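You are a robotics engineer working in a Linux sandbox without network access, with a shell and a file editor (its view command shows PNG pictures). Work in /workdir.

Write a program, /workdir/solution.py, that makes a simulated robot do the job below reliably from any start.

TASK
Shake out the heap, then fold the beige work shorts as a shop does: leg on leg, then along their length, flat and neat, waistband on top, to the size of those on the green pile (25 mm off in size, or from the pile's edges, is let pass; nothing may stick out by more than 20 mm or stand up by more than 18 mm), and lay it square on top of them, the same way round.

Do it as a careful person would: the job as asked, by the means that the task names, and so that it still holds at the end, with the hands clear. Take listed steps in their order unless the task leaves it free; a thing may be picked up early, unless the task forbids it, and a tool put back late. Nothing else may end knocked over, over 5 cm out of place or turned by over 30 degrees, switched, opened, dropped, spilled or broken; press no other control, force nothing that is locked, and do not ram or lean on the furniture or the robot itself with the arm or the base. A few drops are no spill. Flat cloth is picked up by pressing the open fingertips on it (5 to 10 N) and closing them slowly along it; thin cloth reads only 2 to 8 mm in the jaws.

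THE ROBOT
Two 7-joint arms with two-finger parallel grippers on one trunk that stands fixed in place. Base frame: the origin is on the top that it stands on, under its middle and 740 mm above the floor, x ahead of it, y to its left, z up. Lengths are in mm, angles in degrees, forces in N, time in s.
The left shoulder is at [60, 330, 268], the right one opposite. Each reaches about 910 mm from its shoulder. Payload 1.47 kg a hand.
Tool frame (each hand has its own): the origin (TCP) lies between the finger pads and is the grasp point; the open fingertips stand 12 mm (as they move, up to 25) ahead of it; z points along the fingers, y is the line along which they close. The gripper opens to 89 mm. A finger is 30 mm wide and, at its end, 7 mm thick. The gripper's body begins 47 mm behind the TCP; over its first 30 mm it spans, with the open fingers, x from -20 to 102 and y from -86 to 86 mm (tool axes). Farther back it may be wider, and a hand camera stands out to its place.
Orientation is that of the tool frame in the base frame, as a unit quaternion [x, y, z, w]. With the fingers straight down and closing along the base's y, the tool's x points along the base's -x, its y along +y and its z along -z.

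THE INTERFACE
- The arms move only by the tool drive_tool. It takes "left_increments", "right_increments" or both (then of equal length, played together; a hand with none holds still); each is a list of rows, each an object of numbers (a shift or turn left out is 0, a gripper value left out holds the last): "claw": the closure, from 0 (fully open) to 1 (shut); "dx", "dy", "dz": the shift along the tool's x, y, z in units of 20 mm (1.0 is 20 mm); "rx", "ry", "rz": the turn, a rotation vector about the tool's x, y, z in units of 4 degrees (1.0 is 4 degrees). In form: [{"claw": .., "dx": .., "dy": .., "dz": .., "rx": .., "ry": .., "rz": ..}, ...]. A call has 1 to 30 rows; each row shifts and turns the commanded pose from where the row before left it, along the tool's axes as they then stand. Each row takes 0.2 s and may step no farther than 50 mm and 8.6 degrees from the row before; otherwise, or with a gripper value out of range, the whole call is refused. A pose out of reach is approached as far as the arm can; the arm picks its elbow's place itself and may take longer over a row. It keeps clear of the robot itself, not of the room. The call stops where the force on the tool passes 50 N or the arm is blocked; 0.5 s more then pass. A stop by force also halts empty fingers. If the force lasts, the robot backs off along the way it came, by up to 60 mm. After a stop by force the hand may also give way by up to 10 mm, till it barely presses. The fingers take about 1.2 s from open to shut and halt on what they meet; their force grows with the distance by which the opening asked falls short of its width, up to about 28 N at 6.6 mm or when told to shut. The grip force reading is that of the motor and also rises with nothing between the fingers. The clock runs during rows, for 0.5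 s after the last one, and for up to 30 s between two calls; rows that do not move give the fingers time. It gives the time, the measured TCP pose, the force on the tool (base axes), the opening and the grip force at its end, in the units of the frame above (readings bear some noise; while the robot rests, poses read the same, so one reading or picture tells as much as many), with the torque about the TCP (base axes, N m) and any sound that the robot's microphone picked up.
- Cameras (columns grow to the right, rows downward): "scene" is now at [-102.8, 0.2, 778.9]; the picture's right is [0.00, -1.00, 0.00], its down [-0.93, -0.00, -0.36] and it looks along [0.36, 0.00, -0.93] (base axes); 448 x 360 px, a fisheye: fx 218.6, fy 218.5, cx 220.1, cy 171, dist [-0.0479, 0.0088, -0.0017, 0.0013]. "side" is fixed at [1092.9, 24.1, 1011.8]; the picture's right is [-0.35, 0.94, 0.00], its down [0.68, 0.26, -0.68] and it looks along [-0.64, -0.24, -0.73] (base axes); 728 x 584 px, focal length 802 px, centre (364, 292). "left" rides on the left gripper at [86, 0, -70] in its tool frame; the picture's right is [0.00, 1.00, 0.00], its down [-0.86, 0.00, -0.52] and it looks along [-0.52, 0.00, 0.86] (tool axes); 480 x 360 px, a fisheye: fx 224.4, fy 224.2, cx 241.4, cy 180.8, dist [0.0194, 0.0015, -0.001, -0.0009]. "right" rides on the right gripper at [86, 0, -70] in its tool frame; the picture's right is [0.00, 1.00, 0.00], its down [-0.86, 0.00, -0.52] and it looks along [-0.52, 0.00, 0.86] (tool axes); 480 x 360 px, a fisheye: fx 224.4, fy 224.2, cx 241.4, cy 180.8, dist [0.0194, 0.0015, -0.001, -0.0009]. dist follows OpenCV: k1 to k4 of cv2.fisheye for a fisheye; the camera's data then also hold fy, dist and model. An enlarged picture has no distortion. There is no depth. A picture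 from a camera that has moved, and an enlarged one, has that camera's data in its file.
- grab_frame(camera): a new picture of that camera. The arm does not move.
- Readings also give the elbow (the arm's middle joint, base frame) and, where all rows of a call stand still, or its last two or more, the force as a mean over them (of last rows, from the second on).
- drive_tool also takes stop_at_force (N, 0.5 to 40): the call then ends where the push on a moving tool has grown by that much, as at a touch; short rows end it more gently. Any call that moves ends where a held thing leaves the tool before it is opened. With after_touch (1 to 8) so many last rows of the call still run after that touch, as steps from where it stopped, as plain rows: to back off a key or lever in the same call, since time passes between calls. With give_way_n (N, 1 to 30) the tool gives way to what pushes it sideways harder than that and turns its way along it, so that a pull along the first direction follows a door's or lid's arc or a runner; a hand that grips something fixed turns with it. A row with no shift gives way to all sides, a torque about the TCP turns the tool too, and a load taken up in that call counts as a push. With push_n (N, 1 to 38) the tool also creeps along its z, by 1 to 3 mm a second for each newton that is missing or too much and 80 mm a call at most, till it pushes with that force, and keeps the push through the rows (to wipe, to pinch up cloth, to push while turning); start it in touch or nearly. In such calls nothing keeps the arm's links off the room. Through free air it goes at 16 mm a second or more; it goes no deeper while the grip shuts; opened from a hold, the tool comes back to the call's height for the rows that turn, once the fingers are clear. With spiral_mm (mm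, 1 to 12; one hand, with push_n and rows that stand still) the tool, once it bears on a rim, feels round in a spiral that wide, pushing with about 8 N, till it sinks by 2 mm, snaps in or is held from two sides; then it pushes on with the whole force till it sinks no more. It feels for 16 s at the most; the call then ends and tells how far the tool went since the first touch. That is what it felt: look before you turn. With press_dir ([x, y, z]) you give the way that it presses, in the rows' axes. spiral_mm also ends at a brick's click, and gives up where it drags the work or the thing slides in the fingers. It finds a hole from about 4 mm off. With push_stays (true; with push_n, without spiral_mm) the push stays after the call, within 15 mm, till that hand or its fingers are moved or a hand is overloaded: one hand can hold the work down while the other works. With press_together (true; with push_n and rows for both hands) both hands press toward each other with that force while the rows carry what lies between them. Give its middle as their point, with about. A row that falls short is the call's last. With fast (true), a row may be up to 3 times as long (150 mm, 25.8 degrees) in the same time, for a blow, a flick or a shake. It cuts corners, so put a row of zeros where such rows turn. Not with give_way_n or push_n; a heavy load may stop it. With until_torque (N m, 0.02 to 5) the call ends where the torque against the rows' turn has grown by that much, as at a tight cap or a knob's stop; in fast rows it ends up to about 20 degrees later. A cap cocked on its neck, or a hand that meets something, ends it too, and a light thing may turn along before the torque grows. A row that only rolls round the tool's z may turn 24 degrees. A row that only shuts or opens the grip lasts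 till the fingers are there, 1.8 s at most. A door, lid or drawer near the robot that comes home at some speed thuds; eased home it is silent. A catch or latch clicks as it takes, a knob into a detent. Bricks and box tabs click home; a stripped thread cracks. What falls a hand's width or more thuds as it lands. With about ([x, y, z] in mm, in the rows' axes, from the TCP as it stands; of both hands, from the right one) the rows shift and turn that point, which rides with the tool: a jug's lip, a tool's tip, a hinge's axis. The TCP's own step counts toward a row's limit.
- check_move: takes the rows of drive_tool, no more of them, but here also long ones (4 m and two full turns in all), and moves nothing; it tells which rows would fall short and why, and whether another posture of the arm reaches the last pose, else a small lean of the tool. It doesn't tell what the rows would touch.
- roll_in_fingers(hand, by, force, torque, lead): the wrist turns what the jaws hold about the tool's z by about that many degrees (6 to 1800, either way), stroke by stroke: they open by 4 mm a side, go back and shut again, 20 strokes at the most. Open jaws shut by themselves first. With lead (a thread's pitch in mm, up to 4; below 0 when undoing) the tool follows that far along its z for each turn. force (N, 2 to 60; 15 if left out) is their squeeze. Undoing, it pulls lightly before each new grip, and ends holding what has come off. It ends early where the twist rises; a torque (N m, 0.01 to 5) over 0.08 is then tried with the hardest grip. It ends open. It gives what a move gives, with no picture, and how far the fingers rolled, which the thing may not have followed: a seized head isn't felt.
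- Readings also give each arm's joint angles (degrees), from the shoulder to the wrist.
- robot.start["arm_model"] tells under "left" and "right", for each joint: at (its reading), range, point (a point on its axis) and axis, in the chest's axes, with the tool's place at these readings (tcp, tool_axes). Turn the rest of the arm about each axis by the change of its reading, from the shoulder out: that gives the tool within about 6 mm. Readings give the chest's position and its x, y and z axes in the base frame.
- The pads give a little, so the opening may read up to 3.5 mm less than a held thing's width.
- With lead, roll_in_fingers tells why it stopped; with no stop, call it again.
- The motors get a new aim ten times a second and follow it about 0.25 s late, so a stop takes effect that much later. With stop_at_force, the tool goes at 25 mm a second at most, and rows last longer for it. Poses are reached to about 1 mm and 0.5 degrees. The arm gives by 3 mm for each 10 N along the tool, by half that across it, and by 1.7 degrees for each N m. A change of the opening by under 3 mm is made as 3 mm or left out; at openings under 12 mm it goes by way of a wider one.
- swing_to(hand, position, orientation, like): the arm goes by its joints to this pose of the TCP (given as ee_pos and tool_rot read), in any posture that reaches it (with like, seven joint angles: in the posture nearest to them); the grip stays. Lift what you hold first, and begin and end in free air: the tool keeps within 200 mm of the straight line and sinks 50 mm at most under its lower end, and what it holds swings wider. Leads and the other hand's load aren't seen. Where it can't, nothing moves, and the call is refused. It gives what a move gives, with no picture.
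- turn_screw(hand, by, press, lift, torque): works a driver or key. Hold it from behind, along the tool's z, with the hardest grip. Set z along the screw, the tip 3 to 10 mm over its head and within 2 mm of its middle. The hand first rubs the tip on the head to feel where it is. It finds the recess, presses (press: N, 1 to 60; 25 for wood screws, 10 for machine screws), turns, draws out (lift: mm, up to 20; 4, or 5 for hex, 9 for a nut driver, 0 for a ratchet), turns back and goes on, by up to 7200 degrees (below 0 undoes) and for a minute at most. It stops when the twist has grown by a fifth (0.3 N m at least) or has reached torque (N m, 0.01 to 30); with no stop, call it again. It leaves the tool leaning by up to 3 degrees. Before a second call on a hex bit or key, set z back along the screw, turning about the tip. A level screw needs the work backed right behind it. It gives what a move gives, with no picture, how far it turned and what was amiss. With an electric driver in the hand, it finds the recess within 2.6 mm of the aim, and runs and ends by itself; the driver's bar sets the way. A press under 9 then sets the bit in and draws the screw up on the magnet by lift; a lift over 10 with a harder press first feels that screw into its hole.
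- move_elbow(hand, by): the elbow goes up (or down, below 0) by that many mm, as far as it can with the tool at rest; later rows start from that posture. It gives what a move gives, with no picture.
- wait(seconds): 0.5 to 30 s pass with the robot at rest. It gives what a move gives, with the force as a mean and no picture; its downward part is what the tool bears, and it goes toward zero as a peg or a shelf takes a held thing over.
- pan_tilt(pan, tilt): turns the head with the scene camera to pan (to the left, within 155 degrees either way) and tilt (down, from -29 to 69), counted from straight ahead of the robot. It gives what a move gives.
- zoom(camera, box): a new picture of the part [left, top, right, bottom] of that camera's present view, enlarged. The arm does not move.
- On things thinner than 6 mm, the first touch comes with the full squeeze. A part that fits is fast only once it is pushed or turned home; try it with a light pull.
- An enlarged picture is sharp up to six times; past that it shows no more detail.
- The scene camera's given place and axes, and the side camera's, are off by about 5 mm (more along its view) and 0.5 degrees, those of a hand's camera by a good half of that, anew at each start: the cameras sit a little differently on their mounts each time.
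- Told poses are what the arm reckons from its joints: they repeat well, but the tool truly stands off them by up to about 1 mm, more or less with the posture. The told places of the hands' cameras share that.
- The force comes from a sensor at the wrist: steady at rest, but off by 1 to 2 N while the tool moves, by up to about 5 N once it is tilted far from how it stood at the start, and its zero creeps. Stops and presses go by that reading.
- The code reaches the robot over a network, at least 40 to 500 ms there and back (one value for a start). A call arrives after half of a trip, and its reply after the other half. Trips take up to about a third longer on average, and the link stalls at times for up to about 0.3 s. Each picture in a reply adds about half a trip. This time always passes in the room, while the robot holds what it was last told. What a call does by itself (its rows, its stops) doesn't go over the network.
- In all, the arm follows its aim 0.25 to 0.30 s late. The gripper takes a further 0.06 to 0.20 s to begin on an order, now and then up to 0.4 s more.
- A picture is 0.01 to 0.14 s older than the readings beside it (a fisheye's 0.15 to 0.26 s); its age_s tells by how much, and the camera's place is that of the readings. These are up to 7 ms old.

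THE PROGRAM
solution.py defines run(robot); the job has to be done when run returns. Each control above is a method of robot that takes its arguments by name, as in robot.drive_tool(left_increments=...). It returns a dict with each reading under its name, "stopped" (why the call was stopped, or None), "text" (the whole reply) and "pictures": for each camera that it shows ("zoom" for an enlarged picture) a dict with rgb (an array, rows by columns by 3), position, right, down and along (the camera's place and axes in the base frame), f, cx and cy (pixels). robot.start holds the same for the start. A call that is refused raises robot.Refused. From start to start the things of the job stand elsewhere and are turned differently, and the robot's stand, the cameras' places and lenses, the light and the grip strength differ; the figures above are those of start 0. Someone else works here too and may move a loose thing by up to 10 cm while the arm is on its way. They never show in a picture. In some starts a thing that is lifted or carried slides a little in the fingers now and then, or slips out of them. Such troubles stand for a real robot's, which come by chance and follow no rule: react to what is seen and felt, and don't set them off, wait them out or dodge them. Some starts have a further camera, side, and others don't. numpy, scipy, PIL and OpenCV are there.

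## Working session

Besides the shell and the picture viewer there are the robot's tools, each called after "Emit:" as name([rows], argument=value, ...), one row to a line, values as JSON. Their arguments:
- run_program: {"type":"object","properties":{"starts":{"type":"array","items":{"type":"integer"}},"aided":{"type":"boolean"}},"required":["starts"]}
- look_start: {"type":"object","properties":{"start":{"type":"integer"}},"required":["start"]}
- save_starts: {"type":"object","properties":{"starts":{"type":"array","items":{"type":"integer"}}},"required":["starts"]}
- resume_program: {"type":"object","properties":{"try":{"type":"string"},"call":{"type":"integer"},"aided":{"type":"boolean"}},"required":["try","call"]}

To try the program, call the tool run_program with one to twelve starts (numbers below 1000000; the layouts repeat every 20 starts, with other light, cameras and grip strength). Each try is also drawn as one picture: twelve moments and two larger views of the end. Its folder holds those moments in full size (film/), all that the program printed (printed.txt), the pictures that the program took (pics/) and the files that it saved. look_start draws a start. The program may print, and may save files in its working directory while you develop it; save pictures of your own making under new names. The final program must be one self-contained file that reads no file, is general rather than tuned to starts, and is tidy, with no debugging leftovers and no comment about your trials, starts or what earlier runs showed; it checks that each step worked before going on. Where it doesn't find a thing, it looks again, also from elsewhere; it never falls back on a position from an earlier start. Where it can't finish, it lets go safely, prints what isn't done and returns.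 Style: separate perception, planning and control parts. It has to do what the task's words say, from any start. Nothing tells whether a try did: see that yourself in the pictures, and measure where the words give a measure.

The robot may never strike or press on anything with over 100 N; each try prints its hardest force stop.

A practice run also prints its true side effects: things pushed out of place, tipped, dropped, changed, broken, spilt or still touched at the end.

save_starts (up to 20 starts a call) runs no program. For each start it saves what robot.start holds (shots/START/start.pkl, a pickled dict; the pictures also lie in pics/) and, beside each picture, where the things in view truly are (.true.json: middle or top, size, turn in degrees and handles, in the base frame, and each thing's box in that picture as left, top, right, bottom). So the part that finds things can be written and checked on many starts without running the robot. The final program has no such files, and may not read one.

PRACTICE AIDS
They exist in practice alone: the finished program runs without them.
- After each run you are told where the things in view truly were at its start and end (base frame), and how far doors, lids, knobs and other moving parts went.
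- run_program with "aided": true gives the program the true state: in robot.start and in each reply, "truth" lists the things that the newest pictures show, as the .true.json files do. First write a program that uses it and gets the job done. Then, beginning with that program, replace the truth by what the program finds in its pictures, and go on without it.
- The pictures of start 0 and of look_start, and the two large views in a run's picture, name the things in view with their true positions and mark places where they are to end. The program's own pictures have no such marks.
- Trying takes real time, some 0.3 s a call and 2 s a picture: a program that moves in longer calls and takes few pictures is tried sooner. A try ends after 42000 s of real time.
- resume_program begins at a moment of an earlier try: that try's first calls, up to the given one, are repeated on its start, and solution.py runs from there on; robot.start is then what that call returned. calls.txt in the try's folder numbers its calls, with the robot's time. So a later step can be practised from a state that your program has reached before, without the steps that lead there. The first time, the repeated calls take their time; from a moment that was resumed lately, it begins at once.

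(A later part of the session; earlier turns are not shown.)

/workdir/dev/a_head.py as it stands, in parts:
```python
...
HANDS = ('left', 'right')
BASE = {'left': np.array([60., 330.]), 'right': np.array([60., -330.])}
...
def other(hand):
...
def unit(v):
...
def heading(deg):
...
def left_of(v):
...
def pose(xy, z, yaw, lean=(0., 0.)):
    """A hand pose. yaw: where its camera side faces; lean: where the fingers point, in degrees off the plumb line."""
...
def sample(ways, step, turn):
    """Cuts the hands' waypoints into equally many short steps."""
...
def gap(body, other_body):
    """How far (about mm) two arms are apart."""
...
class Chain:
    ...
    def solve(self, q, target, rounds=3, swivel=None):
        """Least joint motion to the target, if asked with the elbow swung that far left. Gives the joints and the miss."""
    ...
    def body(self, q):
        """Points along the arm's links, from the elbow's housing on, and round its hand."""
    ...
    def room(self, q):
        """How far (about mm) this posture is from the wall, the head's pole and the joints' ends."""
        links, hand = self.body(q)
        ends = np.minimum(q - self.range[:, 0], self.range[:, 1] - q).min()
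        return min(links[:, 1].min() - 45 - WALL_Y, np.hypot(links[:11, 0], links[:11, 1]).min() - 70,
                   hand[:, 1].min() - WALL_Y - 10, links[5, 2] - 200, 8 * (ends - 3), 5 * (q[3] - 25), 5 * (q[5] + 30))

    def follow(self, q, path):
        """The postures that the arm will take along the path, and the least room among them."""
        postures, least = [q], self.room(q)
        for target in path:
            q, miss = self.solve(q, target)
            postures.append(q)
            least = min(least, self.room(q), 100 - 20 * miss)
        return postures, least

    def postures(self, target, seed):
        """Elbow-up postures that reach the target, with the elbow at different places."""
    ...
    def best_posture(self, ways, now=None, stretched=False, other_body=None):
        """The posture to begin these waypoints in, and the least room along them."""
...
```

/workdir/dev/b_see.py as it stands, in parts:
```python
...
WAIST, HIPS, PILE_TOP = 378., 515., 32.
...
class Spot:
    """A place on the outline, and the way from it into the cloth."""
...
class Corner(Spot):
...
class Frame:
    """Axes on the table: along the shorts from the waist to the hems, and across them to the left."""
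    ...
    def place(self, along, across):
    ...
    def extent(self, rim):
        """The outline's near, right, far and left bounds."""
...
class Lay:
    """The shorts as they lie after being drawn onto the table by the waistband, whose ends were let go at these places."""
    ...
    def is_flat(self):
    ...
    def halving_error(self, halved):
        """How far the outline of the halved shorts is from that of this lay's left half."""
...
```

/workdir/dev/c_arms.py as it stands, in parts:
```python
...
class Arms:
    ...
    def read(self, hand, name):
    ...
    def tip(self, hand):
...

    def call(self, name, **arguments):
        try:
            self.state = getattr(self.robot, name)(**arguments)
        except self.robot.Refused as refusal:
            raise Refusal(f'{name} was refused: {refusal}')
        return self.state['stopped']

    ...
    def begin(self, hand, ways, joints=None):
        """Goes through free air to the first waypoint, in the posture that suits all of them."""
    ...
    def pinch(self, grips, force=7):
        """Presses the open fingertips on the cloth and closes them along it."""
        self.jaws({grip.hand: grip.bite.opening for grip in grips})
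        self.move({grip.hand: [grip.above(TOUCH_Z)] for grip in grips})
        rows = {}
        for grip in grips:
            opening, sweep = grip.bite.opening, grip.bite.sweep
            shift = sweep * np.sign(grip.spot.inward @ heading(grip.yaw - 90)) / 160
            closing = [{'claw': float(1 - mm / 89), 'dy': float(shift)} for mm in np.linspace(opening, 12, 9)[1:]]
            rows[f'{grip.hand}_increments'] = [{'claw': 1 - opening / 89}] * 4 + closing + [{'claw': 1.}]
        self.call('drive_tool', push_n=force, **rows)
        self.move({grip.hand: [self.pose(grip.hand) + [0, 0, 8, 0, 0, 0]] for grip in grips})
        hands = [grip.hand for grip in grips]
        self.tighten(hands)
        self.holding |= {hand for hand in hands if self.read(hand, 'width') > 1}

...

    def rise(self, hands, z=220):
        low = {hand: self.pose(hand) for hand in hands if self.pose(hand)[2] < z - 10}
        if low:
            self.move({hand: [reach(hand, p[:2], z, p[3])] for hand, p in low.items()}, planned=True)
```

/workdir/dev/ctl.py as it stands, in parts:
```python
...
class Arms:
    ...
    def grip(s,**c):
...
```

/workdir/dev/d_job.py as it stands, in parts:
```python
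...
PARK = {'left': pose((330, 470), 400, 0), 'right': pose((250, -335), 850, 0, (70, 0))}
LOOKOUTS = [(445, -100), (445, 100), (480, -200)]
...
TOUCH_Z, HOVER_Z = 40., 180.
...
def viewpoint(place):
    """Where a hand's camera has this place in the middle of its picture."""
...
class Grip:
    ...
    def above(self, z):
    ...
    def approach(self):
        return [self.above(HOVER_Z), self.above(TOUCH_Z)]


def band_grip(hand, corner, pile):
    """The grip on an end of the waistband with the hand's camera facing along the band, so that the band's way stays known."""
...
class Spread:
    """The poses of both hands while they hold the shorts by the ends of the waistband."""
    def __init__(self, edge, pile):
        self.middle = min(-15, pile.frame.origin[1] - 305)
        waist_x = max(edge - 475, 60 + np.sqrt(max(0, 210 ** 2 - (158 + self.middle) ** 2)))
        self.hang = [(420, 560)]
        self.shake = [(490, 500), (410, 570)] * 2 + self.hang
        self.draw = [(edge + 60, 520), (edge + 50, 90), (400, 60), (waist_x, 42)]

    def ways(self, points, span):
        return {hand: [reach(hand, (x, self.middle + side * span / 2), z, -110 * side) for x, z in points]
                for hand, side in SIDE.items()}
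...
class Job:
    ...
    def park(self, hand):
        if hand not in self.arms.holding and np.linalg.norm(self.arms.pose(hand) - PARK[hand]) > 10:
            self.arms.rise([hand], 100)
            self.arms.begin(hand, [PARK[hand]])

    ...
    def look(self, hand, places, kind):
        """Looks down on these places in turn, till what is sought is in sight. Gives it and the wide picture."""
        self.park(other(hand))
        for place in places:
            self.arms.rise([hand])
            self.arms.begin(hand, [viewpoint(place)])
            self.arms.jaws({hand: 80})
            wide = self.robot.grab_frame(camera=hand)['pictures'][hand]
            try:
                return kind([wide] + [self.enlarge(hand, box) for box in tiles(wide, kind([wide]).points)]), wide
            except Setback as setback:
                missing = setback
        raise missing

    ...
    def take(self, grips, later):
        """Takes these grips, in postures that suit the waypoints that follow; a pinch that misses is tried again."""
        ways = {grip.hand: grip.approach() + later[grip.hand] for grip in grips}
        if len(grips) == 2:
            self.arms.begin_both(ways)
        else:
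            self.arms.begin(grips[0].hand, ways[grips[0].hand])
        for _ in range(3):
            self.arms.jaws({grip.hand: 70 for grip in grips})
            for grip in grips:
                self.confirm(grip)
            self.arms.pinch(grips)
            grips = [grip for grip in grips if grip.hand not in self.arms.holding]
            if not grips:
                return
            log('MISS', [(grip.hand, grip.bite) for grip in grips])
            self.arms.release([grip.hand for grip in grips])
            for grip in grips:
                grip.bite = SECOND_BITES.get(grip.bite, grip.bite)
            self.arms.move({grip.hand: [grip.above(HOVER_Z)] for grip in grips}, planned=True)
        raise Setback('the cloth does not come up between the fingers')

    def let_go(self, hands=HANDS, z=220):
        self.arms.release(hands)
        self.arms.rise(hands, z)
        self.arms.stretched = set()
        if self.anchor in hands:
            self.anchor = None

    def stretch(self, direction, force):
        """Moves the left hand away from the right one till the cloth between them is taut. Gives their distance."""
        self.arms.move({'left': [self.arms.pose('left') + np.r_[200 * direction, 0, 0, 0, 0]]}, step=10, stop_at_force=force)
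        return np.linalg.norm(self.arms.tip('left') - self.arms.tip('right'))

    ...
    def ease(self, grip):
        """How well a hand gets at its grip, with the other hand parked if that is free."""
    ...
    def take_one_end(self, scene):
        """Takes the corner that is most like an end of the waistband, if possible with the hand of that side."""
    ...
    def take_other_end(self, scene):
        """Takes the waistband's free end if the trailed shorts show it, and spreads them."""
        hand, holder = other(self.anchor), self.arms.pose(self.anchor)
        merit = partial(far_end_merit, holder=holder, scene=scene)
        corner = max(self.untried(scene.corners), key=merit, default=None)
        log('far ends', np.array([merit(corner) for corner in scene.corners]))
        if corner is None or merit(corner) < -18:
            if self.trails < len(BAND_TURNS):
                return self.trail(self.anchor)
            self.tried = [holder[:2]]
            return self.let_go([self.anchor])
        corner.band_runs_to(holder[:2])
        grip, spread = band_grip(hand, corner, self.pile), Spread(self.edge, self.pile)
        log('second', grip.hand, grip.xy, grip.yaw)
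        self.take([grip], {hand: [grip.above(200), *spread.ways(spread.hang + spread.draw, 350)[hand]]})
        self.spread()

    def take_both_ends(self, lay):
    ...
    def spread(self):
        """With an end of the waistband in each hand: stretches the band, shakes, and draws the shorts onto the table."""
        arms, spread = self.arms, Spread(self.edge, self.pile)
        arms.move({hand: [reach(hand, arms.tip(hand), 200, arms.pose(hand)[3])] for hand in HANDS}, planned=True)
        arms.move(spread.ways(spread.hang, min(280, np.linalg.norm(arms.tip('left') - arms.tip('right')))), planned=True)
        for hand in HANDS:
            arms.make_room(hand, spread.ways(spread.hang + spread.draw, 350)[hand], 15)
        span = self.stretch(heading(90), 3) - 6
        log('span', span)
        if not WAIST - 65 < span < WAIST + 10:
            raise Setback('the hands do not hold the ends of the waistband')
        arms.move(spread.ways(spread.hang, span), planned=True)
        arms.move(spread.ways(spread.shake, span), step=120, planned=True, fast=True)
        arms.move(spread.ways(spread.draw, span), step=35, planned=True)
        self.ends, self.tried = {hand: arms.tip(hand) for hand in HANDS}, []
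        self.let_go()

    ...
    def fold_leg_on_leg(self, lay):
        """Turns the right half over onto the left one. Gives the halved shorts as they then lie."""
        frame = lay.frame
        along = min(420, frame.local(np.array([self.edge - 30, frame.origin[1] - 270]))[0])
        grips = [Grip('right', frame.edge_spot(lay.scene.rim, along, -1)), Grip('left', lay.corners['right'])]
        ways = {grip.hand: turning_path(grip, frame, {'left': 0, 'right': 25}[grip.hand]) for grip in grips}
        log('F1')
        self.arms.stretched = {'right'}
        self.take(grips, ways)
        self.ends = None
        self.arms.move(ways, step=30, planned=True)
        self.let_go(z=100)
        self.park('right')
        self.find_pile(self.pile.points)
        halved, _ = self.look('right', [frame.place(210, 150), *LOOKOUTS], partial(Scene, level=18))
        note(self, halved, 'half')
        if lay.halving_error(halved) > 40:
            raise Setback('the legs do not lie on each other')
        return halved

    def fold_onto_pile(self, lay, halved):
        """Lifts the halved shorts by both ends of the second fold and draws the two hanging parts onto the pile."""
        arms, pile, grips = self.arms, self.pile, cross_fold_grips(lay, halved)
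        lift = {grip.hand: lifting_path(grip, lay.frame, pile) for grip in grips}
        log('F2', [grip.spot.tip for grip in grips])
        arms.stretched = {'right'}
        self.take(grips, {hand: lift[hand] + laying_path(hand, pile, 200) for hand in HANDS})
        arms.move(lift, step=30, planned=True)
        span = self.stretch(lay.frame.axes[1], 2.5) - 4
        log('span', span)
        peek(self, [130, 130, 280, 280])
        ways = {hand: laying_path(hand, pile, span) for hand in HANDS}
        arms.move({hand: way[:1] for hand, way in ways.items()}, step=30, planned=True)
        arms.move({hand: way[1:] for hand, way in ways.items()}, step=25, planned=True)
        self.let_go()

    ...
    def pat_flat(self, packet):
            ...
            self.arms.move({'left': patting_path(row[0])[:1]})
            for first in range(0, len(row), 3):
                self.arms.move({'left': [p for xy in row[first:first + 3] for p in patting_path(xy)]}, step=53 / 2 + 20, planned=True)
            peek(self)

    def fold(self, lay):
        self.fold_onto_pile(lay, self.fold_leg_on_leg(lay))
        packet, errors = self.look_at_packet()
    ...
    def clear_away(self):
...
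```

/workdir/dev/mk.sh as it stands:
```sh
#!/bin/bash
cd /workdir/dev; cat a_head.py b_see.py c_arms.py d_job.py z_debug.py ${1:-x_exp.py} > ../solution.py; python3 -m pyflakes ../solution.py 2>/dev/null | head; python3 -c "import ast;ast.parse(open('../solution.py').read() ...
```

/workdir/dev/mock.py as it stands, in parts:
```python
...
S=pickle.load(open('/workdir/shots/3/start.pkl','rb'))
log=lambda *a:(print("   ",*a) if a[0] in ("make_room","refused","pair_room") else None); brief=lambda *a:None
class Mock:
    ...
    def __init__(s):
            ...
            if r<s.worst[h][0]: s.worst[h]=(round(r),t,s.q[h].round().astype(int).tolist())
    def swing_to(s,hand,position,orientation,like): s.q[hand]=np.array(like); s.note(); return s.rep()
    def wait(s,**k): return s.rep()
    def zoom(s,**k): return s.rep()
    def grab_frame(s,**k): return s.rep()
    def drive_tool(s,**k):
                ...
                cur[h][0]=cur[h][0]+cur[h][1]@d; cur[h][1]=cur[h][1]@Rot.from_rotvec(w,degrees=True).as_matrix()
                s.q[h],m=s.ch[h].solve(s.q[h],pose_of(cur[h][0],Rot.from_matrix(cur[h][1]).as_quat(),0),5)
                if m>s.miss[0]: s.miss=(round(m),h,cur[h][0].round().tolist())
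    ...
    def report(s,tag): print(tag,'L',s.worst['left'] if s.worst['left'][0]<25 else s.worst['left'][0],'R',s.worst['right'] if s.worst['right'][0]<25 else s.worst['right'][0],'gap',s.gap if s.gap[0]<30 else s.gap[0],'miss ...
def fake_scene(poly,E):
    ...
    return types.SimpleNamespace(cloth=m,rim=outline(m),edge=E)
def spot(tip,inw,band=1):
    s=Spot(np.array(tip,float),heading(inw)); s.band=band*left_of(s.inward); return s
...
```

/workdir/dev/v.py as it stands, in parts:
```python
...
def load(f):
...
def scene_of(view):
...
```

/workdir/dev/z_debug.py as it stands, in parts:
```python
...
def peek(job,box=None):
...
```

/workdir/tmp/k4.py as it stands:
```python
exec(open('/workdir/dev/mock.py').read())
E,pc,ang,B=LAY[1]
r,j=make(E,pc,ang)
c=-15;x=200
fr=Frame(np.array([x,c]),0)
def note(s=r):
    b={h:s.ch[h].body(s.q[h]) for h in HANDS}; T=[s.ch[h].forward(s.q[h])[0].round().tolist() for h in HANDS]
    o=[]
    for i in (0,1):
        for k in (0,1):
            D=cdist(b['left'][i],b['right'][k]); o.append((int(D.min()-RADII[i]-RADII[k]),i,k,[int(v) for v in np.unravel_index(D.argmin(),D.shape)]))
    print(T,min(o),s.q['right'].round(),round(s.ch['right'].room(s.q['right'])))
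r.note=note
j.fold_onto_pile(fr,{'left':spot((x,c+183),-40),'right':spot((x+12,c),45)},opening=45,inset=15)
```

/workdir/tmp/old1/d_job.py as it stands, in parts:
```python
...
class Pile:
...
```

```bash
cd /workdir; python3 - <<'E'
import pickle,re,numpy as np,sys
sys.argv=['x']
out={}
for s in (0,1,2,4,5,7,8,10,11,12,15,19):
    L=open(f'runs/017_start{s}/log.txt').read()
    i=pickle.load(open(f'runs/017_start{s}/view01.pkl','rb'))
    p=re.search(r'^pile \[\s*(\S+)\s+(\S+?)\s*\] (\S+)',L,re.M); f=re.search(r'^first \S+ \S+ \[\s*(\S+)\s+(\S+?)\s*\] \S+ (\S+)',L,re.M)
    out[s]=(i['edge'],(float(p[1]),float(p[2])),float(p[3]),(float(f[1]),float(f[2])),float(f[3])); print(s,out[s])
pickle.dump(out,open('tmp/lays.pkl','wb'))
E
python3 - <<'E'
s=open('/workdir/dev/mock.py').read()
s=s[:s.index('def spot(')]
s=s.replace("brief=lambda *a:None","brief=note=peek=lambda *a:None")
s=s.replace("def swing_to(s,hand,position,orientation,like): s.q[hand]=np.array(like)","def swing_to(s,hand,position,orientation,like):\n        if hand in s.job.arms.holding: print('    swing holding',hand,np.round(position),(np.array(like)-s.q[hand]).round())\n        s.q[hand]=np.array(like)")
s+='''
def corner(tip,inw,band=1):
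    c=Corner.__new__(Corner); Spot.__init__(c,np.array(tip,float),heading(inw)); c.band=band*left_of(c.inward); c.stitches=12; c.angle=93; return c
def make(E,po,ang):
    r=Mock(); j=Job(r); r.job=j; j.edge=E; j.confirm=lambda g:None
    F=Frame(np.array(po,float),ang); rim=np.array([F.place(a,b) for a in (0,270) for b in (0,300)])
    j.pile=types.SimpleNamespace(frame=F,points=rim,rim=rim,extent=F.extent(rim)); return r,j
def attempt(r,tag,f):
    try: f()
    except Setback as e: tag+=' SETBACK %s'%e
    r.report(tag)
def goto(j,hand,place): j.park(other(hand)); j.arms.rise([hand]); j.arms.begin(hand,[viewpoint(place)])
'''
open('/workdir/dev/mock.py','w').write(s)
open('/workdir/tmp/k4.py','w').write('''
exec(open('/workdir/dev/mock.py').read())
L=pickle.load(open('/workdir/tmp/lays.pkl','rb'))
for k in map(int,sys.argv[1:]):
    E,po,ang,B,inw=L[k]; print('==',k,L[k])
    r,j=make(E,po,ang); a=j.arms
    attempt(r,'look',lambda:(goto(j,'right',LOOKOUTS[0]),goto(j,'left',j.pile.points.mean(0))))
    attempt(r,'first',lambda:j.take_one_end(types.SimpleNamespace(corners=[corner(B-11*heading(inw),inw)])))
    h=j.anchor; H=a.pose(h); print('  ',h,H,a.read(h,'joint angles'))
    goto(j,other(h),LOOKOUTS[0]); A=corner((510,10),-175) if h=='left' else corner((320,-45),-20)
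    attempt(r,'second',lambda:j.take_other_end(types.SimpleNamespace(corners=[A],points=np.array([[450,-50]]))))
    goto(j,'right',LOOKOUTS[0]); e=j.ends; c=(e['left'][1]+e['right'][1])/2; x=e['left'][0]-10
    half=[(0,186),(130,240),(440,285),(466,20),(277,0)]
    sc=fake_scene([(x+p,c+q) for p,q in half]+[(x+p,c-q) for p,q in half[::-1]],E); sc.corners=[corner((x,c-186),33),corner((x,c+186),-33)]
    lay=Lay(sc,e); print('   flat',lay.is_flat(),x,c,lay.hips)
    attempt(r,'both',lambda:j.take_both_ends(lay)); goto(j,'right',LOOKOUTS[0])
    hv=fake_scene([(x+p,c+q) for p,q in half]+[(x,c)],E)
    j.find_pile=lambda g:goto(j,'left',g.mean(0)); j.look=lambda h,pl,kind:(goto(j,h,pl[0]),(hv,0))[1]
    attempt(r,'F1',lambda:j.fold_leg_on_leg(lay))
    attempt(r,'F2',lambda:j.fold_onto_pile(lay,hv))
    attempt(r,'pat',lambda:(goto(j,'left',j.pile.points.mean(0)),j.pat_flat(j.pile),goto(j,'left',j.pile.points.mean(0)),j.clear_away()))
''')
E
nproc; for k in 1 4 5 7 11 15; do python3 tmp/k4.py $k > tmp/k4_$k.txt 2>&1 & done; wait; cat tmp/k4_{1,4,5,7,11,15}.txt | cut -c1-210 | grep -v pair_room
```

```text
0 (np.float64(674.0), (313.0, 339.8), 1.5, (307.8, -191.2), 1.8208854598450237)
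1 (np.float64(577.0), (226.3, 308.5), -7.0, (244.5, -281.3), 8.001182730027562)
2 (np.float64(580.0), (258.9, 270.2), 3.0, (240.2, -301.1), 12.824221052440903)
4 (np.float64(679.0), (339.1, 324.9), 6.0, (420.8, -288.9), 5.622721356546215)
5 (np.float64(677.0), (344.4, 312.3), -1.0, (382.8, -230.4), -15.640261494405113)
7 (np.float64(670.0), (336.3, 228.5), 1.0, (365.6, -322.1), 30.961359251394555)
8 (np.float64(671.0), (361.6, 257.3), 2.0, (372.0, -223.6), 7.593821999757568)
10 (np.float64(682.0), (336.4, 314.3), 1.0, (370.4, -311.5), 28.825580750798142)
11 (np.float64(625.0), (279.6, 266.6), -1.0, (274.8, -171.0), -7.340077513090649)
12 (np.float64(580.0), (262.7, 289.7), -1.0, (309.6, -306.9), 27.088168072198464)
15 (np.float64(582.0), (255.8, 324.3), 9.0, (215.1, -229.6), 10.883045986788613)
19 (np.float64(581.0), (270.4, 260.2), 5.5, (240.1, -254.7), 28.850815186450422)
2
== 1 (np.float64(577.0), (226.3, 308.5), -7.0, (244.5, -281.3), 8.001182730027562)
look L 148 R 49 gap 330 miss 0
first L 49 R 49 gap 48 miss 0
   left [292. 209.  45.  22.  -4.   2.] [ 31. -15.  -4. 167.  -2.  31.  51.]
    make_room right -642.8987850893109 76.97029505529787
    swing holding right [ 418. -186.  560.] [-10.  -8.  -4.  -1.  10.   4.  -7.]
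second L 85 R 37 gap (25, [[368.0, 159.0, 420.0], [450.0, -92.0, 420.0]]) miss 0
   flat True 203.78877803885706 -14.999986853059866 515.5793512223843
both L 76 R (18, [595.0, -187.0, 86.0], [-16, 30, 35, 107, -22, 50, -80]) gap 41 miss 0
F1 L 80 R 49 gap 68 miss 0
F2 L 148 R 84 gap 40 miss 0
pat L 65 R 49 gap 414 miss 0
== 4 (np.float64(679.0), (339.1, 324.9), 6.0, (420.8, -288.9), 5.622721356546215)
look L 148 R 49 gap 330 miss 0
first L 148 R 36 gap 188 miss 0
   right [ 380. -345.   45.  154.    0.    0.] [ -28.   -6.   27.  159.    6.   26. -162.]
    make_room right -12.588442330028613 20.441545166356754
    swing holding right [ 418. -156.  560.] [ 62.   2. -56.   0.  -5.  -0.   3.]
    make_room right -67.76669267677767 31.664928790569206
second L 80 R (8, [231.0, -171.0, 110.0], [39, -25, 4, 160, 2, 59, -69]) gap 41 miss 0
   flat True 203.78871139545274 -14.999955414726927 515.6835384781895
both L 76 R (16, [564.0, -185.0, 75.0], [-19, 27, 37, 115, -23, 45, -78]) gap 41 miss 0
F1 L 80 R 49 gap 60 miss 0
F2 L 174 R 87 gap 40 miss 0
pat L 131 R 49 gap 437 miss 0
== 5 (np.float64(677.0), (344.4, 312.3), -1.0, (382.8, -230.4), -15.640261494405113)
look L 148 R 49 gap 330 miss 0
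first L 148 R 47 gap 198 miss 0
   right [ 380. -345.   45.  154.    0.    0.] [ -29.   -6.   28.  159.    7.   26. -162.]
    make_room right -13.79837968141419 20.44154518830637
    swing holding right [ 418. -156.  560.] [ 63.   2. -57.   0.  -5.  -0.   3.]
    make_room right -67.74622391116714 31.664929218641134
second L 80 R (8, [231.0, -171.0, 110.0], [39, -25, 4, 160, 2, 59, -69]) gap 41 miss 0
   flat True 203.78871156509788 -14.999955641156006 515.6835384781895
both L 76 R (16, [563.0, -185.0, 75.0], [-19, 27, 37, 114, -23, 46, -78]) gap 41 miss 0
F1 L 80 R 49 gap 60 miss 0
F2 L 174 R 86 gap 40 miss 0
pat L 142 R 49 gap 437 miss 0
== 7 (np.float64(670.0), (336.3, 228.5), 1.0, (365.6, -322.1), 30.961359251394555)
look L 144 R 49 gap 330 miss 0
first L 148 R 44 gap 254 miss 0
   right [ 380. -345.   45.  154.    0.    0.] [ -20.   -6.   18.  159.    4.   26. -160.]
    make_room right -4.573128917537474 25.07303827330665
    swing holding right [ 419. -217.  560.] [ 43.   1. -39.   0.  -3.  -0.   3.]
    make_room right -33.400866528121696 50.48998074100626
second L 117 R (11, [275.0, -240.0, 110.0], [22, -25, 0, 160, 0, 59, -87]) gap 46 miss 0
   flat True 243.5399593894074 -76.49996467656032 515.5652748027425
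both L 112 R (18, [253.0, -257.0, 180.0], [8, -58, 12, 167, 11, 71, -112]) gap 46 miss 0
F1 L 80 R 29 gap 52 miss 0
F2 L 148 R 71 gap 40 miss 0
pat L 125 R 49 gap 407 miss 0
== 11 (np.float64(625.0), (279.6, 266.6), -1.0, (274.8, -171.0), -7.340077513090649)
look L 148 R 49 gap 330 miss 0
first L 80 R 49 gap 68 miss 0
   left [291. 206.  45.  26.  -3.   1.] [ 17. -16.  13. 168.   7.  30.  49.]
    make_room right -47.251424214391704 50.105312500737114
    swing holding right [ 419. -211.  560.] [  98.  -13. -113.    0.   11.   -1.   -9.]
    make_room right -45.52219648240407 48.96728254858368
second L 80 R (14, [408.0, -211.0, 570.0], [-82, 14, 122, 63, -16, 120, -79]) gap (26, [[363.0, 147.0, 408.0], [452.0, -100.0, 408.0]]) miss (21, 'right', [490.0, -210.0, 500.0])
   flat True 222.61465976753468 -38.39997854619838 515.6374723823251
both L 80 R (21, [572.0, -210.0, 79.0], [-15, 25, 30, 114, -17, 45, -85]) gap 43 miss 0
F1 L 89 R 49 gap 65 miss 0
F2 L 174 R 80 gap 40 miss 0
pat L 72 R 49 gap 416 miss 0
== 15 (np.float64(582.0), (255.8, 324.3), 9.0, (215.1, -229.6), 10.883045986788613)
look L 139 R 49 gap 330 miss 0
first L 148 R 46 gap 176 miss 0
   right [ 380. -345.   45.  154.    0.    0.] [ -24.   -6.   23.  159.    5.   26. -161.]
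    make_room right 1.627410728291693 20.441545108421337
    swing holding right [ 418. -156.  560.] [-39. -12.  19.  -1.  16.   3. -12.]
    make_room right -684.8456739304323 65.62220004138608
    swing holding right [ 419. -187.  560.] [-12.  -9.  -4.  -1.  12.   4.  -8.]
second L 80 R 36 gap 41 miss (67, 'right', [408.0, -188.0, 570.0])
   flat True 203.78877804533207 -14.999987033931063 515.6255335764836
both L 76 R (19, [566.0, -187.0, 81.0], [-18, 26, 36, 114, -21, 46, -80]) gap 41 miss 0
F1 L 80 R 49 gap 68 miss 0
F2 L 148 R 88 gap 40 miss 0
pat L 68 R 49 gap 414 miss 0
```

```bash
cd /workdir; python3 - <<'E'
s=open('dev/d_job.py').read()
s=s.replace("""            self.arms.rise([hand], 100)
            self.arms.begin(hand, [PARK""","""            self.arms.rise([hand])
            self.arms.begin(hand, [PARK""")
s=s.replace("def let_go(self, hands=HANDS, z=220)","def let_go(self, hands=HANDS, z=100)").replace("self.let_go(z=100)","self.let_go()")
s=s.replace("""step=25, planned=True)
        self.let_go()""","""step=25, planned=True)
        self.let_go(z=220)""")
s=s.replace("""            peek(self)

""","""            peek(self)
        self.arms.rise(['left'], 220)

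""")
open('dev/d_job.py','w').write(s)
s=open('dev/c_arms.py').read().replace("def rise(self, hands, z=220)","def rise(self, hands, z=100)"); open('dev/c_arms.py','w').write(s)
E
cat > tmp/k5.py <<'E'
exec(open('/workdir/dev/mock.py').read())
L=pickle.load(open('/workdir/tmp/lays.pkl','rb'))
E,po,ang,B,inw=L[15]; r,j=make(E,po,ang); a=j.arms; ch=a.chains['right']
sp=Spread(E,j.pile); W=sp.ways(sp.hang+sp.shake+sp.draw,345)['right']; print(np.array(W))
path=sample({'right':np.array(W)},45,10)['right']
for q in ch.postures(W[0],'right'):
    P,room=ch.follow(q,path); k=np.argmin([ch.room(p) for p in P]); print(q,round(room),k,P[k],P[-1])
goto(j,'right',LOOKOUTS[0]);goto(j,'left',j.pile.points.mean(0))
for k in L:
    E,po,ang,B,inw=L[k]; c=corner(B-11*heading(inw),inw)
    print(k,B,[(h,round(j.ease(band_grip(h,c,j.pile))),band_grip(h,c,j.pile).above(40)[3:]) for h in HANDS])
E
python3 tmp/k5.py
```

```text
[[ 419. -188.  560.  110.    3.    1.]
 [ 490. -188.  500.  110.    0.    0.]
 [ 408. -188.  570.  110.    5.    2.]
 [ 490. -188.  500.  110.    0.    0.]
 [ 408. -188.  570.  110.    5.    2.]
 [ 419. -188.  560.  110.    3.    1.]
 [ 632. -190.  520.  110.   24.    6.]
 [ 632. -188.   90.  110.    0.    0.]
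 [ 400. -188.   60.  110.    0.    0.]
 [ 218. -183.   42.  110.  -10.  -10.]]
[-96.   5. 124.  62.  -5. 117. -85.] -1123 6 [-86.  11. 124.  63. -12. 118. -79.] [-17. -34.  69. 165.  41.  53. -98.]
[ 21.  -2.   0.  62.   0. 117. -88.] 43 39 [ 35. -16.   9. 167.   4.  42. -70.] [ 35. -16.   9. 167.   4.  42. -70.]
[-41.  -5.  56.  62.   5. 117. -92.] -214 39 [-88.  25. 123. 166. -30.  47. -45.] [-88.  25. 123. 166. -30.  47. -45.]
[-58.  -8.  68.  62.   9. 118. -96.] -585 39 [-88.  25. 123. 166. -30.  48. -45.] [-88.  25. 123. 166. -30.  48. -45.]
[-67. -12.  70.  62.  14. 119. -99.] -442 6 [-80.  13. 121.  63. -15. 118. -76.] [ -19.  -37.   71.  164.   44.   55. -100.]
[ -73.  -16.   70.   61.   19.  120. -103.] -434 28 [-124.  -46.  126.   95.   41.   61. -121.] [-18. -36.  70. 165.  43.  54. -99.]
[ -78.  -20.   69.   61.   24.  122. -106.] -621 12 [-82.  13. 122.  63. -14. 118. -77.] [-17. -35.  70. 165.  42.  54. -99.]
[ -82.  -23.   67.   60.   28.  123. -110.] 35 28 [-124.  -46.  126.   95.   42.   62. -121.] [-18. -36.  71. 165.  43.  55. -99.]
[ -86.  -27.   65.   60.   33.  125. -113.] 43 28 [-119.  -52.  118.   94.   50.   66. -125.] [ -23.  -45.   77.  163.   51.   62. -106.]
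0 (307.8, -191.2) [('left', 35, array([92.,  0.,  0.])), ('right', 35, array([92.,  0.,  0.]))]
1 (244.5, -281.3) [('left', 29, array([84.,  0.,  0.])), ('right', -19, array([ 98., -17.,  -5.]))]
2 (240.2, -301.1) [('left', 28, array([83.,  0.,  0.])), ('right', -22, array([103., -19.,  -3.]))]
4 (420.8, -288.9) [('left', 14, array([96.,  4., -6.])), ('right', 35, array([96.,  0.,  0.]))]
5 (382.8, -230.4) [('left', 35, array([74.,  0., -0.])), ('right', 35, array([74.,  0.,  0.]))]
7 (365.6, -322.1) [('left', 14, array([-222.,    3.,   -6.])), ('right', 35, array([121.,   0.,   0.]))]
8 (372.0, -223.6) [('left', 35, array([96.,  0.,  0.])), ('right', 35, array([98.,  0.,  0.]))]
10 (370.4, -311.5) [('left', 17, array([-221.,    3.,   -5.])), ('right', 35, array([119.,   0.,   0.]))]
11 (274.8, -171.0) [('left', 35, array([83.,  0., -0.])), ('right', 29, array([83., -2., -1.]))]
12 (309.6, -306.9) [('left', 35, array([-226.,    0.,    0.])), ('right', 20, array([117.,  -5.,  -0.]))]
15 (215.1, -229.6) [('left', -19, array([82.,  0.,  0.])), ('right', -22, array([101., -16., -10.]))]
19 (240.1, -254.7) [('left', -4, array([-230.,    0.,    0.])), ('right', -16, array([119., -16.,  -7.]))]
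```

```bash
cd /workdir; python3 - <<'E'
s=open('dev/a_head.py').read()
s=s.replace('''        """How far (about mm) this posture is from the wall, the head's pole and the joints' ends."""''','''        """How far (about mm) this posture is from the wall, the head's pole, the joints' ends and the shoulder's dead point."""''')
s=s.replace('''        return min(links[:, 1].min()''','''        dead_point = np.hypot(np.sin(np.radians(q[1])), np.cos(np.radians(q[2])))
        return min(16 + 120 * dead_point, links[:, 1].min()''')
s=s.replace('''            q, miss = self.solve(q, target)
''','''            q, miss = self.solve(q, target)
            if miss > 2:
                q, miss = self.solve(q, target, 8)
''')
open('dev/a_head.py','w').write(s)
s=open('dev/mock.py').read().replace(".as_quat(),0),5)",".as_quat(),0),12)"); open('dev/mock.py','w').write(s)
E
cat > tmp/k5.py <<'E'
exec(open('/workdir/dev/mock.py').read())
L=pickle.load(open('/workdir/tmp/lays.pkl','rb'))
for k in (15,19):
  E,po,ang,B,inw=L[k]; r,j=make(E,po,ang); a=j.arms; ch=a.chains['left']
  c=corner(B-11*heading(inw),inw); W=band_grip('left',c,j.pile).approach(); print(np.array(W)); qr=a.chains['right'].best_posture([PARK['right']])[0]; print(qr)
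  path=sample({'left':np.array(W)},45,10)['left']
  for q in ch.postures(W[0],'left'):
    P,room=ch.follow(q,path); print(q,round(room),round(gap(ch.body(q),a.chains['right'].body(qr))),round(gap(ch.body(P[-1]),a.chains['right'].body(qr))))
E
python3 tmp/k5.py; grep -A3 -m1 "^first" runs/017_start15/log.txt | cut -c1-250
```

```text
[[ 215. -230.  180.   82.    0.    0.]
 [ 215. -230.   40.   82.    0.    0.]]
[ -9. -41.  -1.  68.   9.  83.  -5.]
[119.  37. -58.  92.  33.  69. 137.] -51 1 -6
[112.  32. -48.  93.  25.  67. 141.] -44 1 -1
[103.  27. -35.  94.  17.  64. 146.] -28 1 7
[ 90.  25. -19.  94.   9.  63. 151.] -4 1 16
[ 75.  23.  -0.  94.   0.  63. 157.] 25 1 27
[ 59.  25.  19.  94.  -9.  63. 162.] 53 1 38
[ 46.  27.  35.  93. -17.  64. 168.] -6 1 46
[ 37.  32.  48.  93. -25.  67. 173.] -24 1 47
[ 31.  36.  57.  92. -32.  69. 175.] -45 1 47
[[ 240. -255.  180. -230.    0.    0.]
 [ 240. -255.   40. -230.    0.    0.]]
[ -9. -41.  -1.  68.   9.  83.  -5.]
[ 109.   40.  -51.   83.   32.   72. -175.] -37 15 12
[ 103.   36.  -41.   83.   25.   70. -171.] -32 16 14
[  95.   33.  -29.   84.   17.   68. -167.] -15 16 24
[  84.   31.  -15.   84.    8.   66. -162.] 7 16 33
[  73.   30.   -0.   84.    0.   66. -157.] 32 16 42
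[  61.   31.   15.   84.   -8.   66. -152.] 55 16 51
[  51.   33.   29.   84.  -17.   68. -147.] 76 16 59
[  43.   36.   41.   83.  -25.   70. -143.] 97 16 66
[  37.   41.   51.   83.  -32.   72. -139.] 100 16 72
first left 40.0 [ 215.1 -229.6] -79.11695401321136 10.883045986788613 100.88304598678862
t=25.7 r=32 swing L[270, 492, 480, 0, 15, 0] F[ 0.3  0.3 -0.1] w80.0 g0 m177 R[249, -336, 851, 0, 70, 0] F[1.4 0.8 0.4] w80.0 g0 m48 
t=28.9 r=35 swing L[188, -147, 180, -79, 0, 0] F[0.2 0.2 0. ] w80.0 g0 m67 R[250, -335, 850, 0, 70, 0] F[1.7 0.9 0.3] w80.0 g0 m49 
t=31.2 r=37 drive L[188, -147, 180, -79, 0, 0] F[0.3 0.3 0. ] w70.1 g0 m67 R[250, -335, 850, 0, 70, 0] F[1.7 0.9 0.1] w80.0 g0 m49 
```

```bash
cd /workdir; python3 - <<'E'
s=open('dev/d_job.py').read()
s=s.replace('''        return [self.above(HOVER_Z), self.above(TOUCH_Z)]
''','''        """From where the hand looks at the spot, clear of the other arm's shoulder, down to the cloth."""
        away = self.xy - BASE[other(self.hand)]
        aside = unit(away) * max(0, 250 - np.linalg.norm(away))
        return [self.above(HOVER_Z) + np.r_[aside, 0, 0, 0, 0], self.above(85), self.above(TOUCH_Z)]
''')
s=s.replace("{grip.hand: [grip.above(HOVER_Z)] for grip in grips}","{grip.hand: grip.approach()[:1] for grip in grips}")
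s=s.replace("spread.ways(spread.hang + spread.draw, 350)","spread.preview")
s=s.replace("""(waist_x, 42)]

""","""(waist_x, 42)]
        self.preview = self.ways(self.hang + self.shake[:1] + self.draw, WAIST - 30)

""",1)
open('dev/d_job.py','w').write(s)
s=open('dev/c_arms.py').read().replace("{grip.hand: [grip.above(TOUCH_Z)] for grip in grips})","{grip.hand: grip.approach()[1:] for grip in grips})"); open('dev/c_arms.py','w').write(s)
E
run(){ for k in "$@"; do python3 tmp/k4.py $k > tmp/k4_$k.txt 2>&1; done; }; run 1 4 7 12 & run 11 15 19 0 & wait; cat tmp/k4_{0,1,4,7,11,12,15,19}.txt | cut -c1-210 | grep -v -E "pair_room|^look|flat|^pat L [0-9]+ R 4"
```

```text
== 0 (np.float64(674.0), (313.0, 339.8), 1.5, (307.8, -191.2), 1.8208854598450237)
first L 148 R 44 gap 175 miss 0
   right [ 380. -345.   45.  154.    0.    0.] [ -21.   -6.   19.  159.    4.   26. -160.]
    make_room right 2.1566072746726945 20.44154508618316
    swing holding right [ 418. -156.  560.] [ 52.   1. -48.   0.  -3.  -0.   2.]
second L 82 R (4, [229.0, -171.0, 110.0], [39, -27, 4, 161, 2, 58, -69]) gap 41 miss 0
both L 79 R (4, [229.0, -171.0, 110.0], [39, -27, 4, 161, 2, 58, -69]) gap 41 miss 0
F1 L 78 R 49 gap 86 miss 0
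F2 L 97 R 86 gap 40 miss 0
== 1 (np.float64(577.0), (226.3, 308.5), -7.0, (244.5, -281.3), 8.001182730027562)
first L 53 R 49 gap 49 miss 0
   left [292. 209.  45.  22.  -4.   2.] [ 30. -15.  -3. 167.  -2.  31.  51.]
second L 85 R 35 gap (25, [[368.0, 159.0, 420.0], [450.0, -92.0, 420.0]]) miss 0
both L 79 R (19, [595.0, -187.0, 86.0], [-16, 30, 34, 107, -22, 50, -80]) gap 41 miss 0
F1 L 78 R 49 gap 69 miss 0
F2 L 47 R 84 gap 40 miss 0
== 4 (np.float64(679.0), (339.1, 324.9), 6.0, (420.8, -288.9), 5.622721356546215)
first L 148 R 36 gap 188 miss 0
   right [ 380. -345.   45.  154.   -0.   -0.] [ -28.   -6.   27.  159.    6.   26. -162.]
    make_room right -16.057129766206515 20.44154508618672
    swing holding right [ 418. -156.  560.] [ 62.   2. -57.   0.  -5.  -0.   3.]
second L 82 R (4, [229.0, -171.0, 110.0], [39, -27, 4, 161, 2, 58, -69]) gap 41 miss 0
both L 79 R (4, [229.0, -171.0, 110.0], [39, -27, 4, 161, 2, 58, -69]) gap 41 miss 0
F1 L 78 R 49 gap 86 miss 0
F2 L 97 R 87 gap 40 miss 0
== 7 (np.float64(670.0), (336.3, 228.5), 1.0, (365.6, -322.1), 30.961359251394555)
first L 148 R 44 gap 254 miss 0
   right [ 380. -345.   45.  154.   -0.   -0.] [ -20.   -6.   18.  159.    4.   26. -160.]
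    make_room right -4.655371999816339 25.07303827083718
    swing holding right [ 419. -217.  560.] [ 43.   1. -39.   0.  -3.  -0.   3.]
second L 92 R (11, [275.0, -240.0, 110.0], [22, -25, 0, 160, 0, 59, -87]) gap 46 miss 0
both L 112 R (11, [275.0, -240.0, 110.0], [22, -25, 0, 160, 0, 59, -87]) gap 46 miss 0
F1 L 87 R 29 gap 84 miss 0
F2 L 82 R 71 gap 40 miss 0
== 11 (np.float64(625.0), (279.6, 266.6), -1.0, (274.8, -171.0), -7.340077513090649)
first L 80 R 49 gap 68 miss 0
   left [291. 206.  45.  26.  -3.   1.] [ 17. -16.  13. 168.   7.  30.  49.]
    make_room right -49.52253569985942 50.10531250355058
    swing holding right [ 419. -211.  560.] [  98.  -13. -113.    0.   11.   -1.   -9.]
second L 80 R (14, [408.0, -211.0, 570.0], [-82, 14, 122, 63, -15, 120, -79]) gap (26, [[363.0, 147.0, 408.0], [452.0, -100.0, 408.0]]) miss 0
both L 82 R (15, [252.0, -197.0, 110.0], [29, -25, 6, 160, 3, 59, -78]) gap 43 miss 0
F1 L 90 R 49 gap 90 miss 0
F2 L 65 R 80 gap 40 miss 0
== 12 (np.float64(580.0), (262.7, 289.7), -1.0, (309.6, -306.9), 27.088168072198464)
first L 76 R 49 gap 80 miss 0
   left [292. 209.  45.  23.  -4.   2.] [ 27. -15.   0. 167.   0.  31.  50.]
second L 85 R 34 gap (25, [[361.0, 163.0, 400.0], [454.0, -83.0, 400.0]]) miss 0
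both L 80 R (18, [597.0, -187.0, 86.0], [-16, 31, 34, 106, -22, 50, -80]) gap 41 miss 0
F1 L 78 R 49 gap 72 miss 0
F2 L 86 R 85 gap 40 miss 0
== 15 (np.float64(582.0), (255.8, 324.3), 9.0, (215.1, -229.6), 10.883045986788613)
first L 39 R 49 gap 32 miss 0
   left [292. 209.  45.  23.  -4.   2.] [ 23. -15.   6. 167.   3.  31.  48.]
second L 81 R 36 gap (25, [[368.0, 159.0, 420.0], [450.0, -92.0, 420.0]]) miss 0
both L 79 R (19, [599.0, -187.0, 86.0], [-15, 31, 34, 106, -22, 50, -81]) gap 41 miss 0
F1 L 78 R 49 gap 71 miss 0
F2 L 56 R 88 gap 40 miss 0
== 19 (np.float64(581.0), (270.4, 260.2), 5.5, (240.1, -254.7), 28.850815186450422)
first L 59 R 49 gap 52 miss 0
   left [291. 200.  45.  23.  -3.   1.] [ 38. -15. -10. 167.  -5.  30.  56.]
    make_room right -42.453403988740206 46.696270972401635
    swing holding right [ 419. -217.  560.] [-23. -15.  -3.  -2.  19.   7. -15.]
second L 46 R (24, [490.0, -217.0, 500.0], [-48, 12, 78, 65, -13, 111, -86]) gap (22, [[360.0, 143.0, 400.0], [454.0, -99.0, 400.0]]) miss 0
both L 79 R (19, [598.0, -217.0, 86.0], [-14, 28, 29, 108, -18, 48, -86]) gap 43 miss 0
F1 L 69 R 49 gap 85 miss 0
F2 L 53 R 80 gap 40 miss 0
```

```bash
cd /workdir; python3 - <<'E'
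s=open('dev/d_job.py').read()
s=s.replace("min(280, np.linalg.norm(arms.tip('left') - arms.tip('right')))","np.clip(arms.span(), 295, 320)")
s=s.replace("return np.linalg.norm(self.arms.tip('left') - self.arms.tip('right'))","return self.arms.span()")
s=s.replace("step=53 / 2 + 20, planned=True","step=30, planned=True").replace("range(0, len(row), 3)","range(0, len(row), 2)").replace("row[first:first + 3]","row[first:first + 2]")
open('dev/d_job.py','w').write(s)
s=open('dev/c_arms.py').read()
s=s.replace("    def call(self, name","    def span(self):\n        return np.linalg.norm(self.tip('left') - self.tip('right'))\n\n    def call(self, name",1); open('dev/c_arms.py','w').write(s)
E
python3 tmp/k4.py 1 | cut -c1-200 | grep -v pair_room; dev/mk.sh; python3 - <<'E'
# perception smoke test on saved views
import sys; sys.argv=['x']; exec(open('/workdir/dev/v.py').read().split("if __name__")[0]); log=print; np.set_printoptions(precision=1,suppress=True)
for f,e in (('017_start4/view04',((205,170),(205,-195))),('017_start10/view05',((205,170),(205,-185))),('017_start7/view05',((240,110),(240,-250))),('017_start1/view04',((210,160),(205,-180))),('017_start8/view04',((230,125),(230,-195))),('017_start11/view05',((220,125),(220,-195)))):
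    v,i=load('/workdir/runs/'+f+'.png'); sc=scene_of(v); lay=Lay(sc,dict(zip(HANDS,map(np.array,e)))); print(f,lay.is_flat())
v,i=load('/workdir/runs/027_start10/view01.png'); sc=scene_of(v); lay=Lay(sc,dict(left=np.array([205,170]),right=np.array([205,-185])))
v,i=load('/workdir/runs/027_start10/view02.png'); print(lay.halving_error(scene_of(v)))
v,i=load('/workdir/runs/017_start10/view02.png'); scene_of.__globals__['plan_view']=lambda *a:v; p=Pile([]); print(p.frame.origin,p.frame.angle,p.extent)
v,i=load('/workdir/runs/028_start10/view02.png'); print(p.frame.extent(scene_of(v).rim))
E
```

```text
== 1 (np.float64(577.0), (226.3, 308.5), -7.0, (244.5, -281.3), 8.001182730027562)
look L 148 R 49 gap 330 miss 0
first L 53 R 49 gap 49 miss 0
   left [292. 209.  45.  22.  -4.   2.] [ 30. -15.  -3. 167.  -2.  31.  51.]
second L 85 R 35 gap 33 miss 0
   flat True 203.78877803107383 -14.999986845514584 515.5793512223843
both L 79 R (22, [595.0, -187.0, 86.0], [-14, 30, 33, 107, -21, 49, -81]) gap 53 miss 0
F1 L 78 R 49 gap 69 miss 0
F2 L 47 R 84 gap 40 miss 0
pat L 47 R 49 gap 414 miss 0
lay [200.6 178.4] [ 197.1 -202. ] 380.41824077818126 [198.9 -19.8] -0.028741385976545075 6.803374 525.0827040345806
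017_start4/view04 True
lay [199.4 177.2] [ 200.  -187.5] 364.7410323777306 [199.7 -11.2] 0.09504072968640287 5.0813293 521.1528512079469
017_start10/view05 True
lay [236.  116.1] [ 239.2 -259.1] 375.2675089042686 [237.6 -73.5] 0.49667350769799157 11.730702 525.4701957763848
017_start7/view05 True
lay [211.2 173. ] [ 189.1 -181.7] 355.41037572267265 [199.9 -12.4] -1.5622005259011047 12.704323 527.0429825140566
017_start1/view04 True
lay [228.6 121. ] [ 222.2 -193.9] 314.89682021415206 [225.4 -34.4] -1.6556664084638584 16.65079 504.3637371610982
017_start8/view04 False
lay [219.4 121.5] [ 205.2 -197.7] 319.57164674857665 [212.  -42.1] -3.5510184375252862 33.188145 489.42123848256307
017_start11/view05 False
lay [200.7 175.5] [ 199.7 -184.8] 360.2376404060137 [200.2 -10.6] -0.15567465202005337 5.3211045 517.174131316595
half right [ 2.  2.  1. -0. -0.  0. -1.  1.  1. -1. -2. -2.  2. 12. 14. 16. 18. 19.
 21. 24.] left [ 1.  1.  0.  1.  0.  1.  2.  2.  2.  2.  1.  1.  0.  2. -2. -2. -3. -4.
 -4. -3.] near -8.888946138301216
8.888946138301216
[336.4 314.3] 1.0 [ -0.6  -0.9 273.8 301. ]
[-16.  -3. 261. 285.]
```

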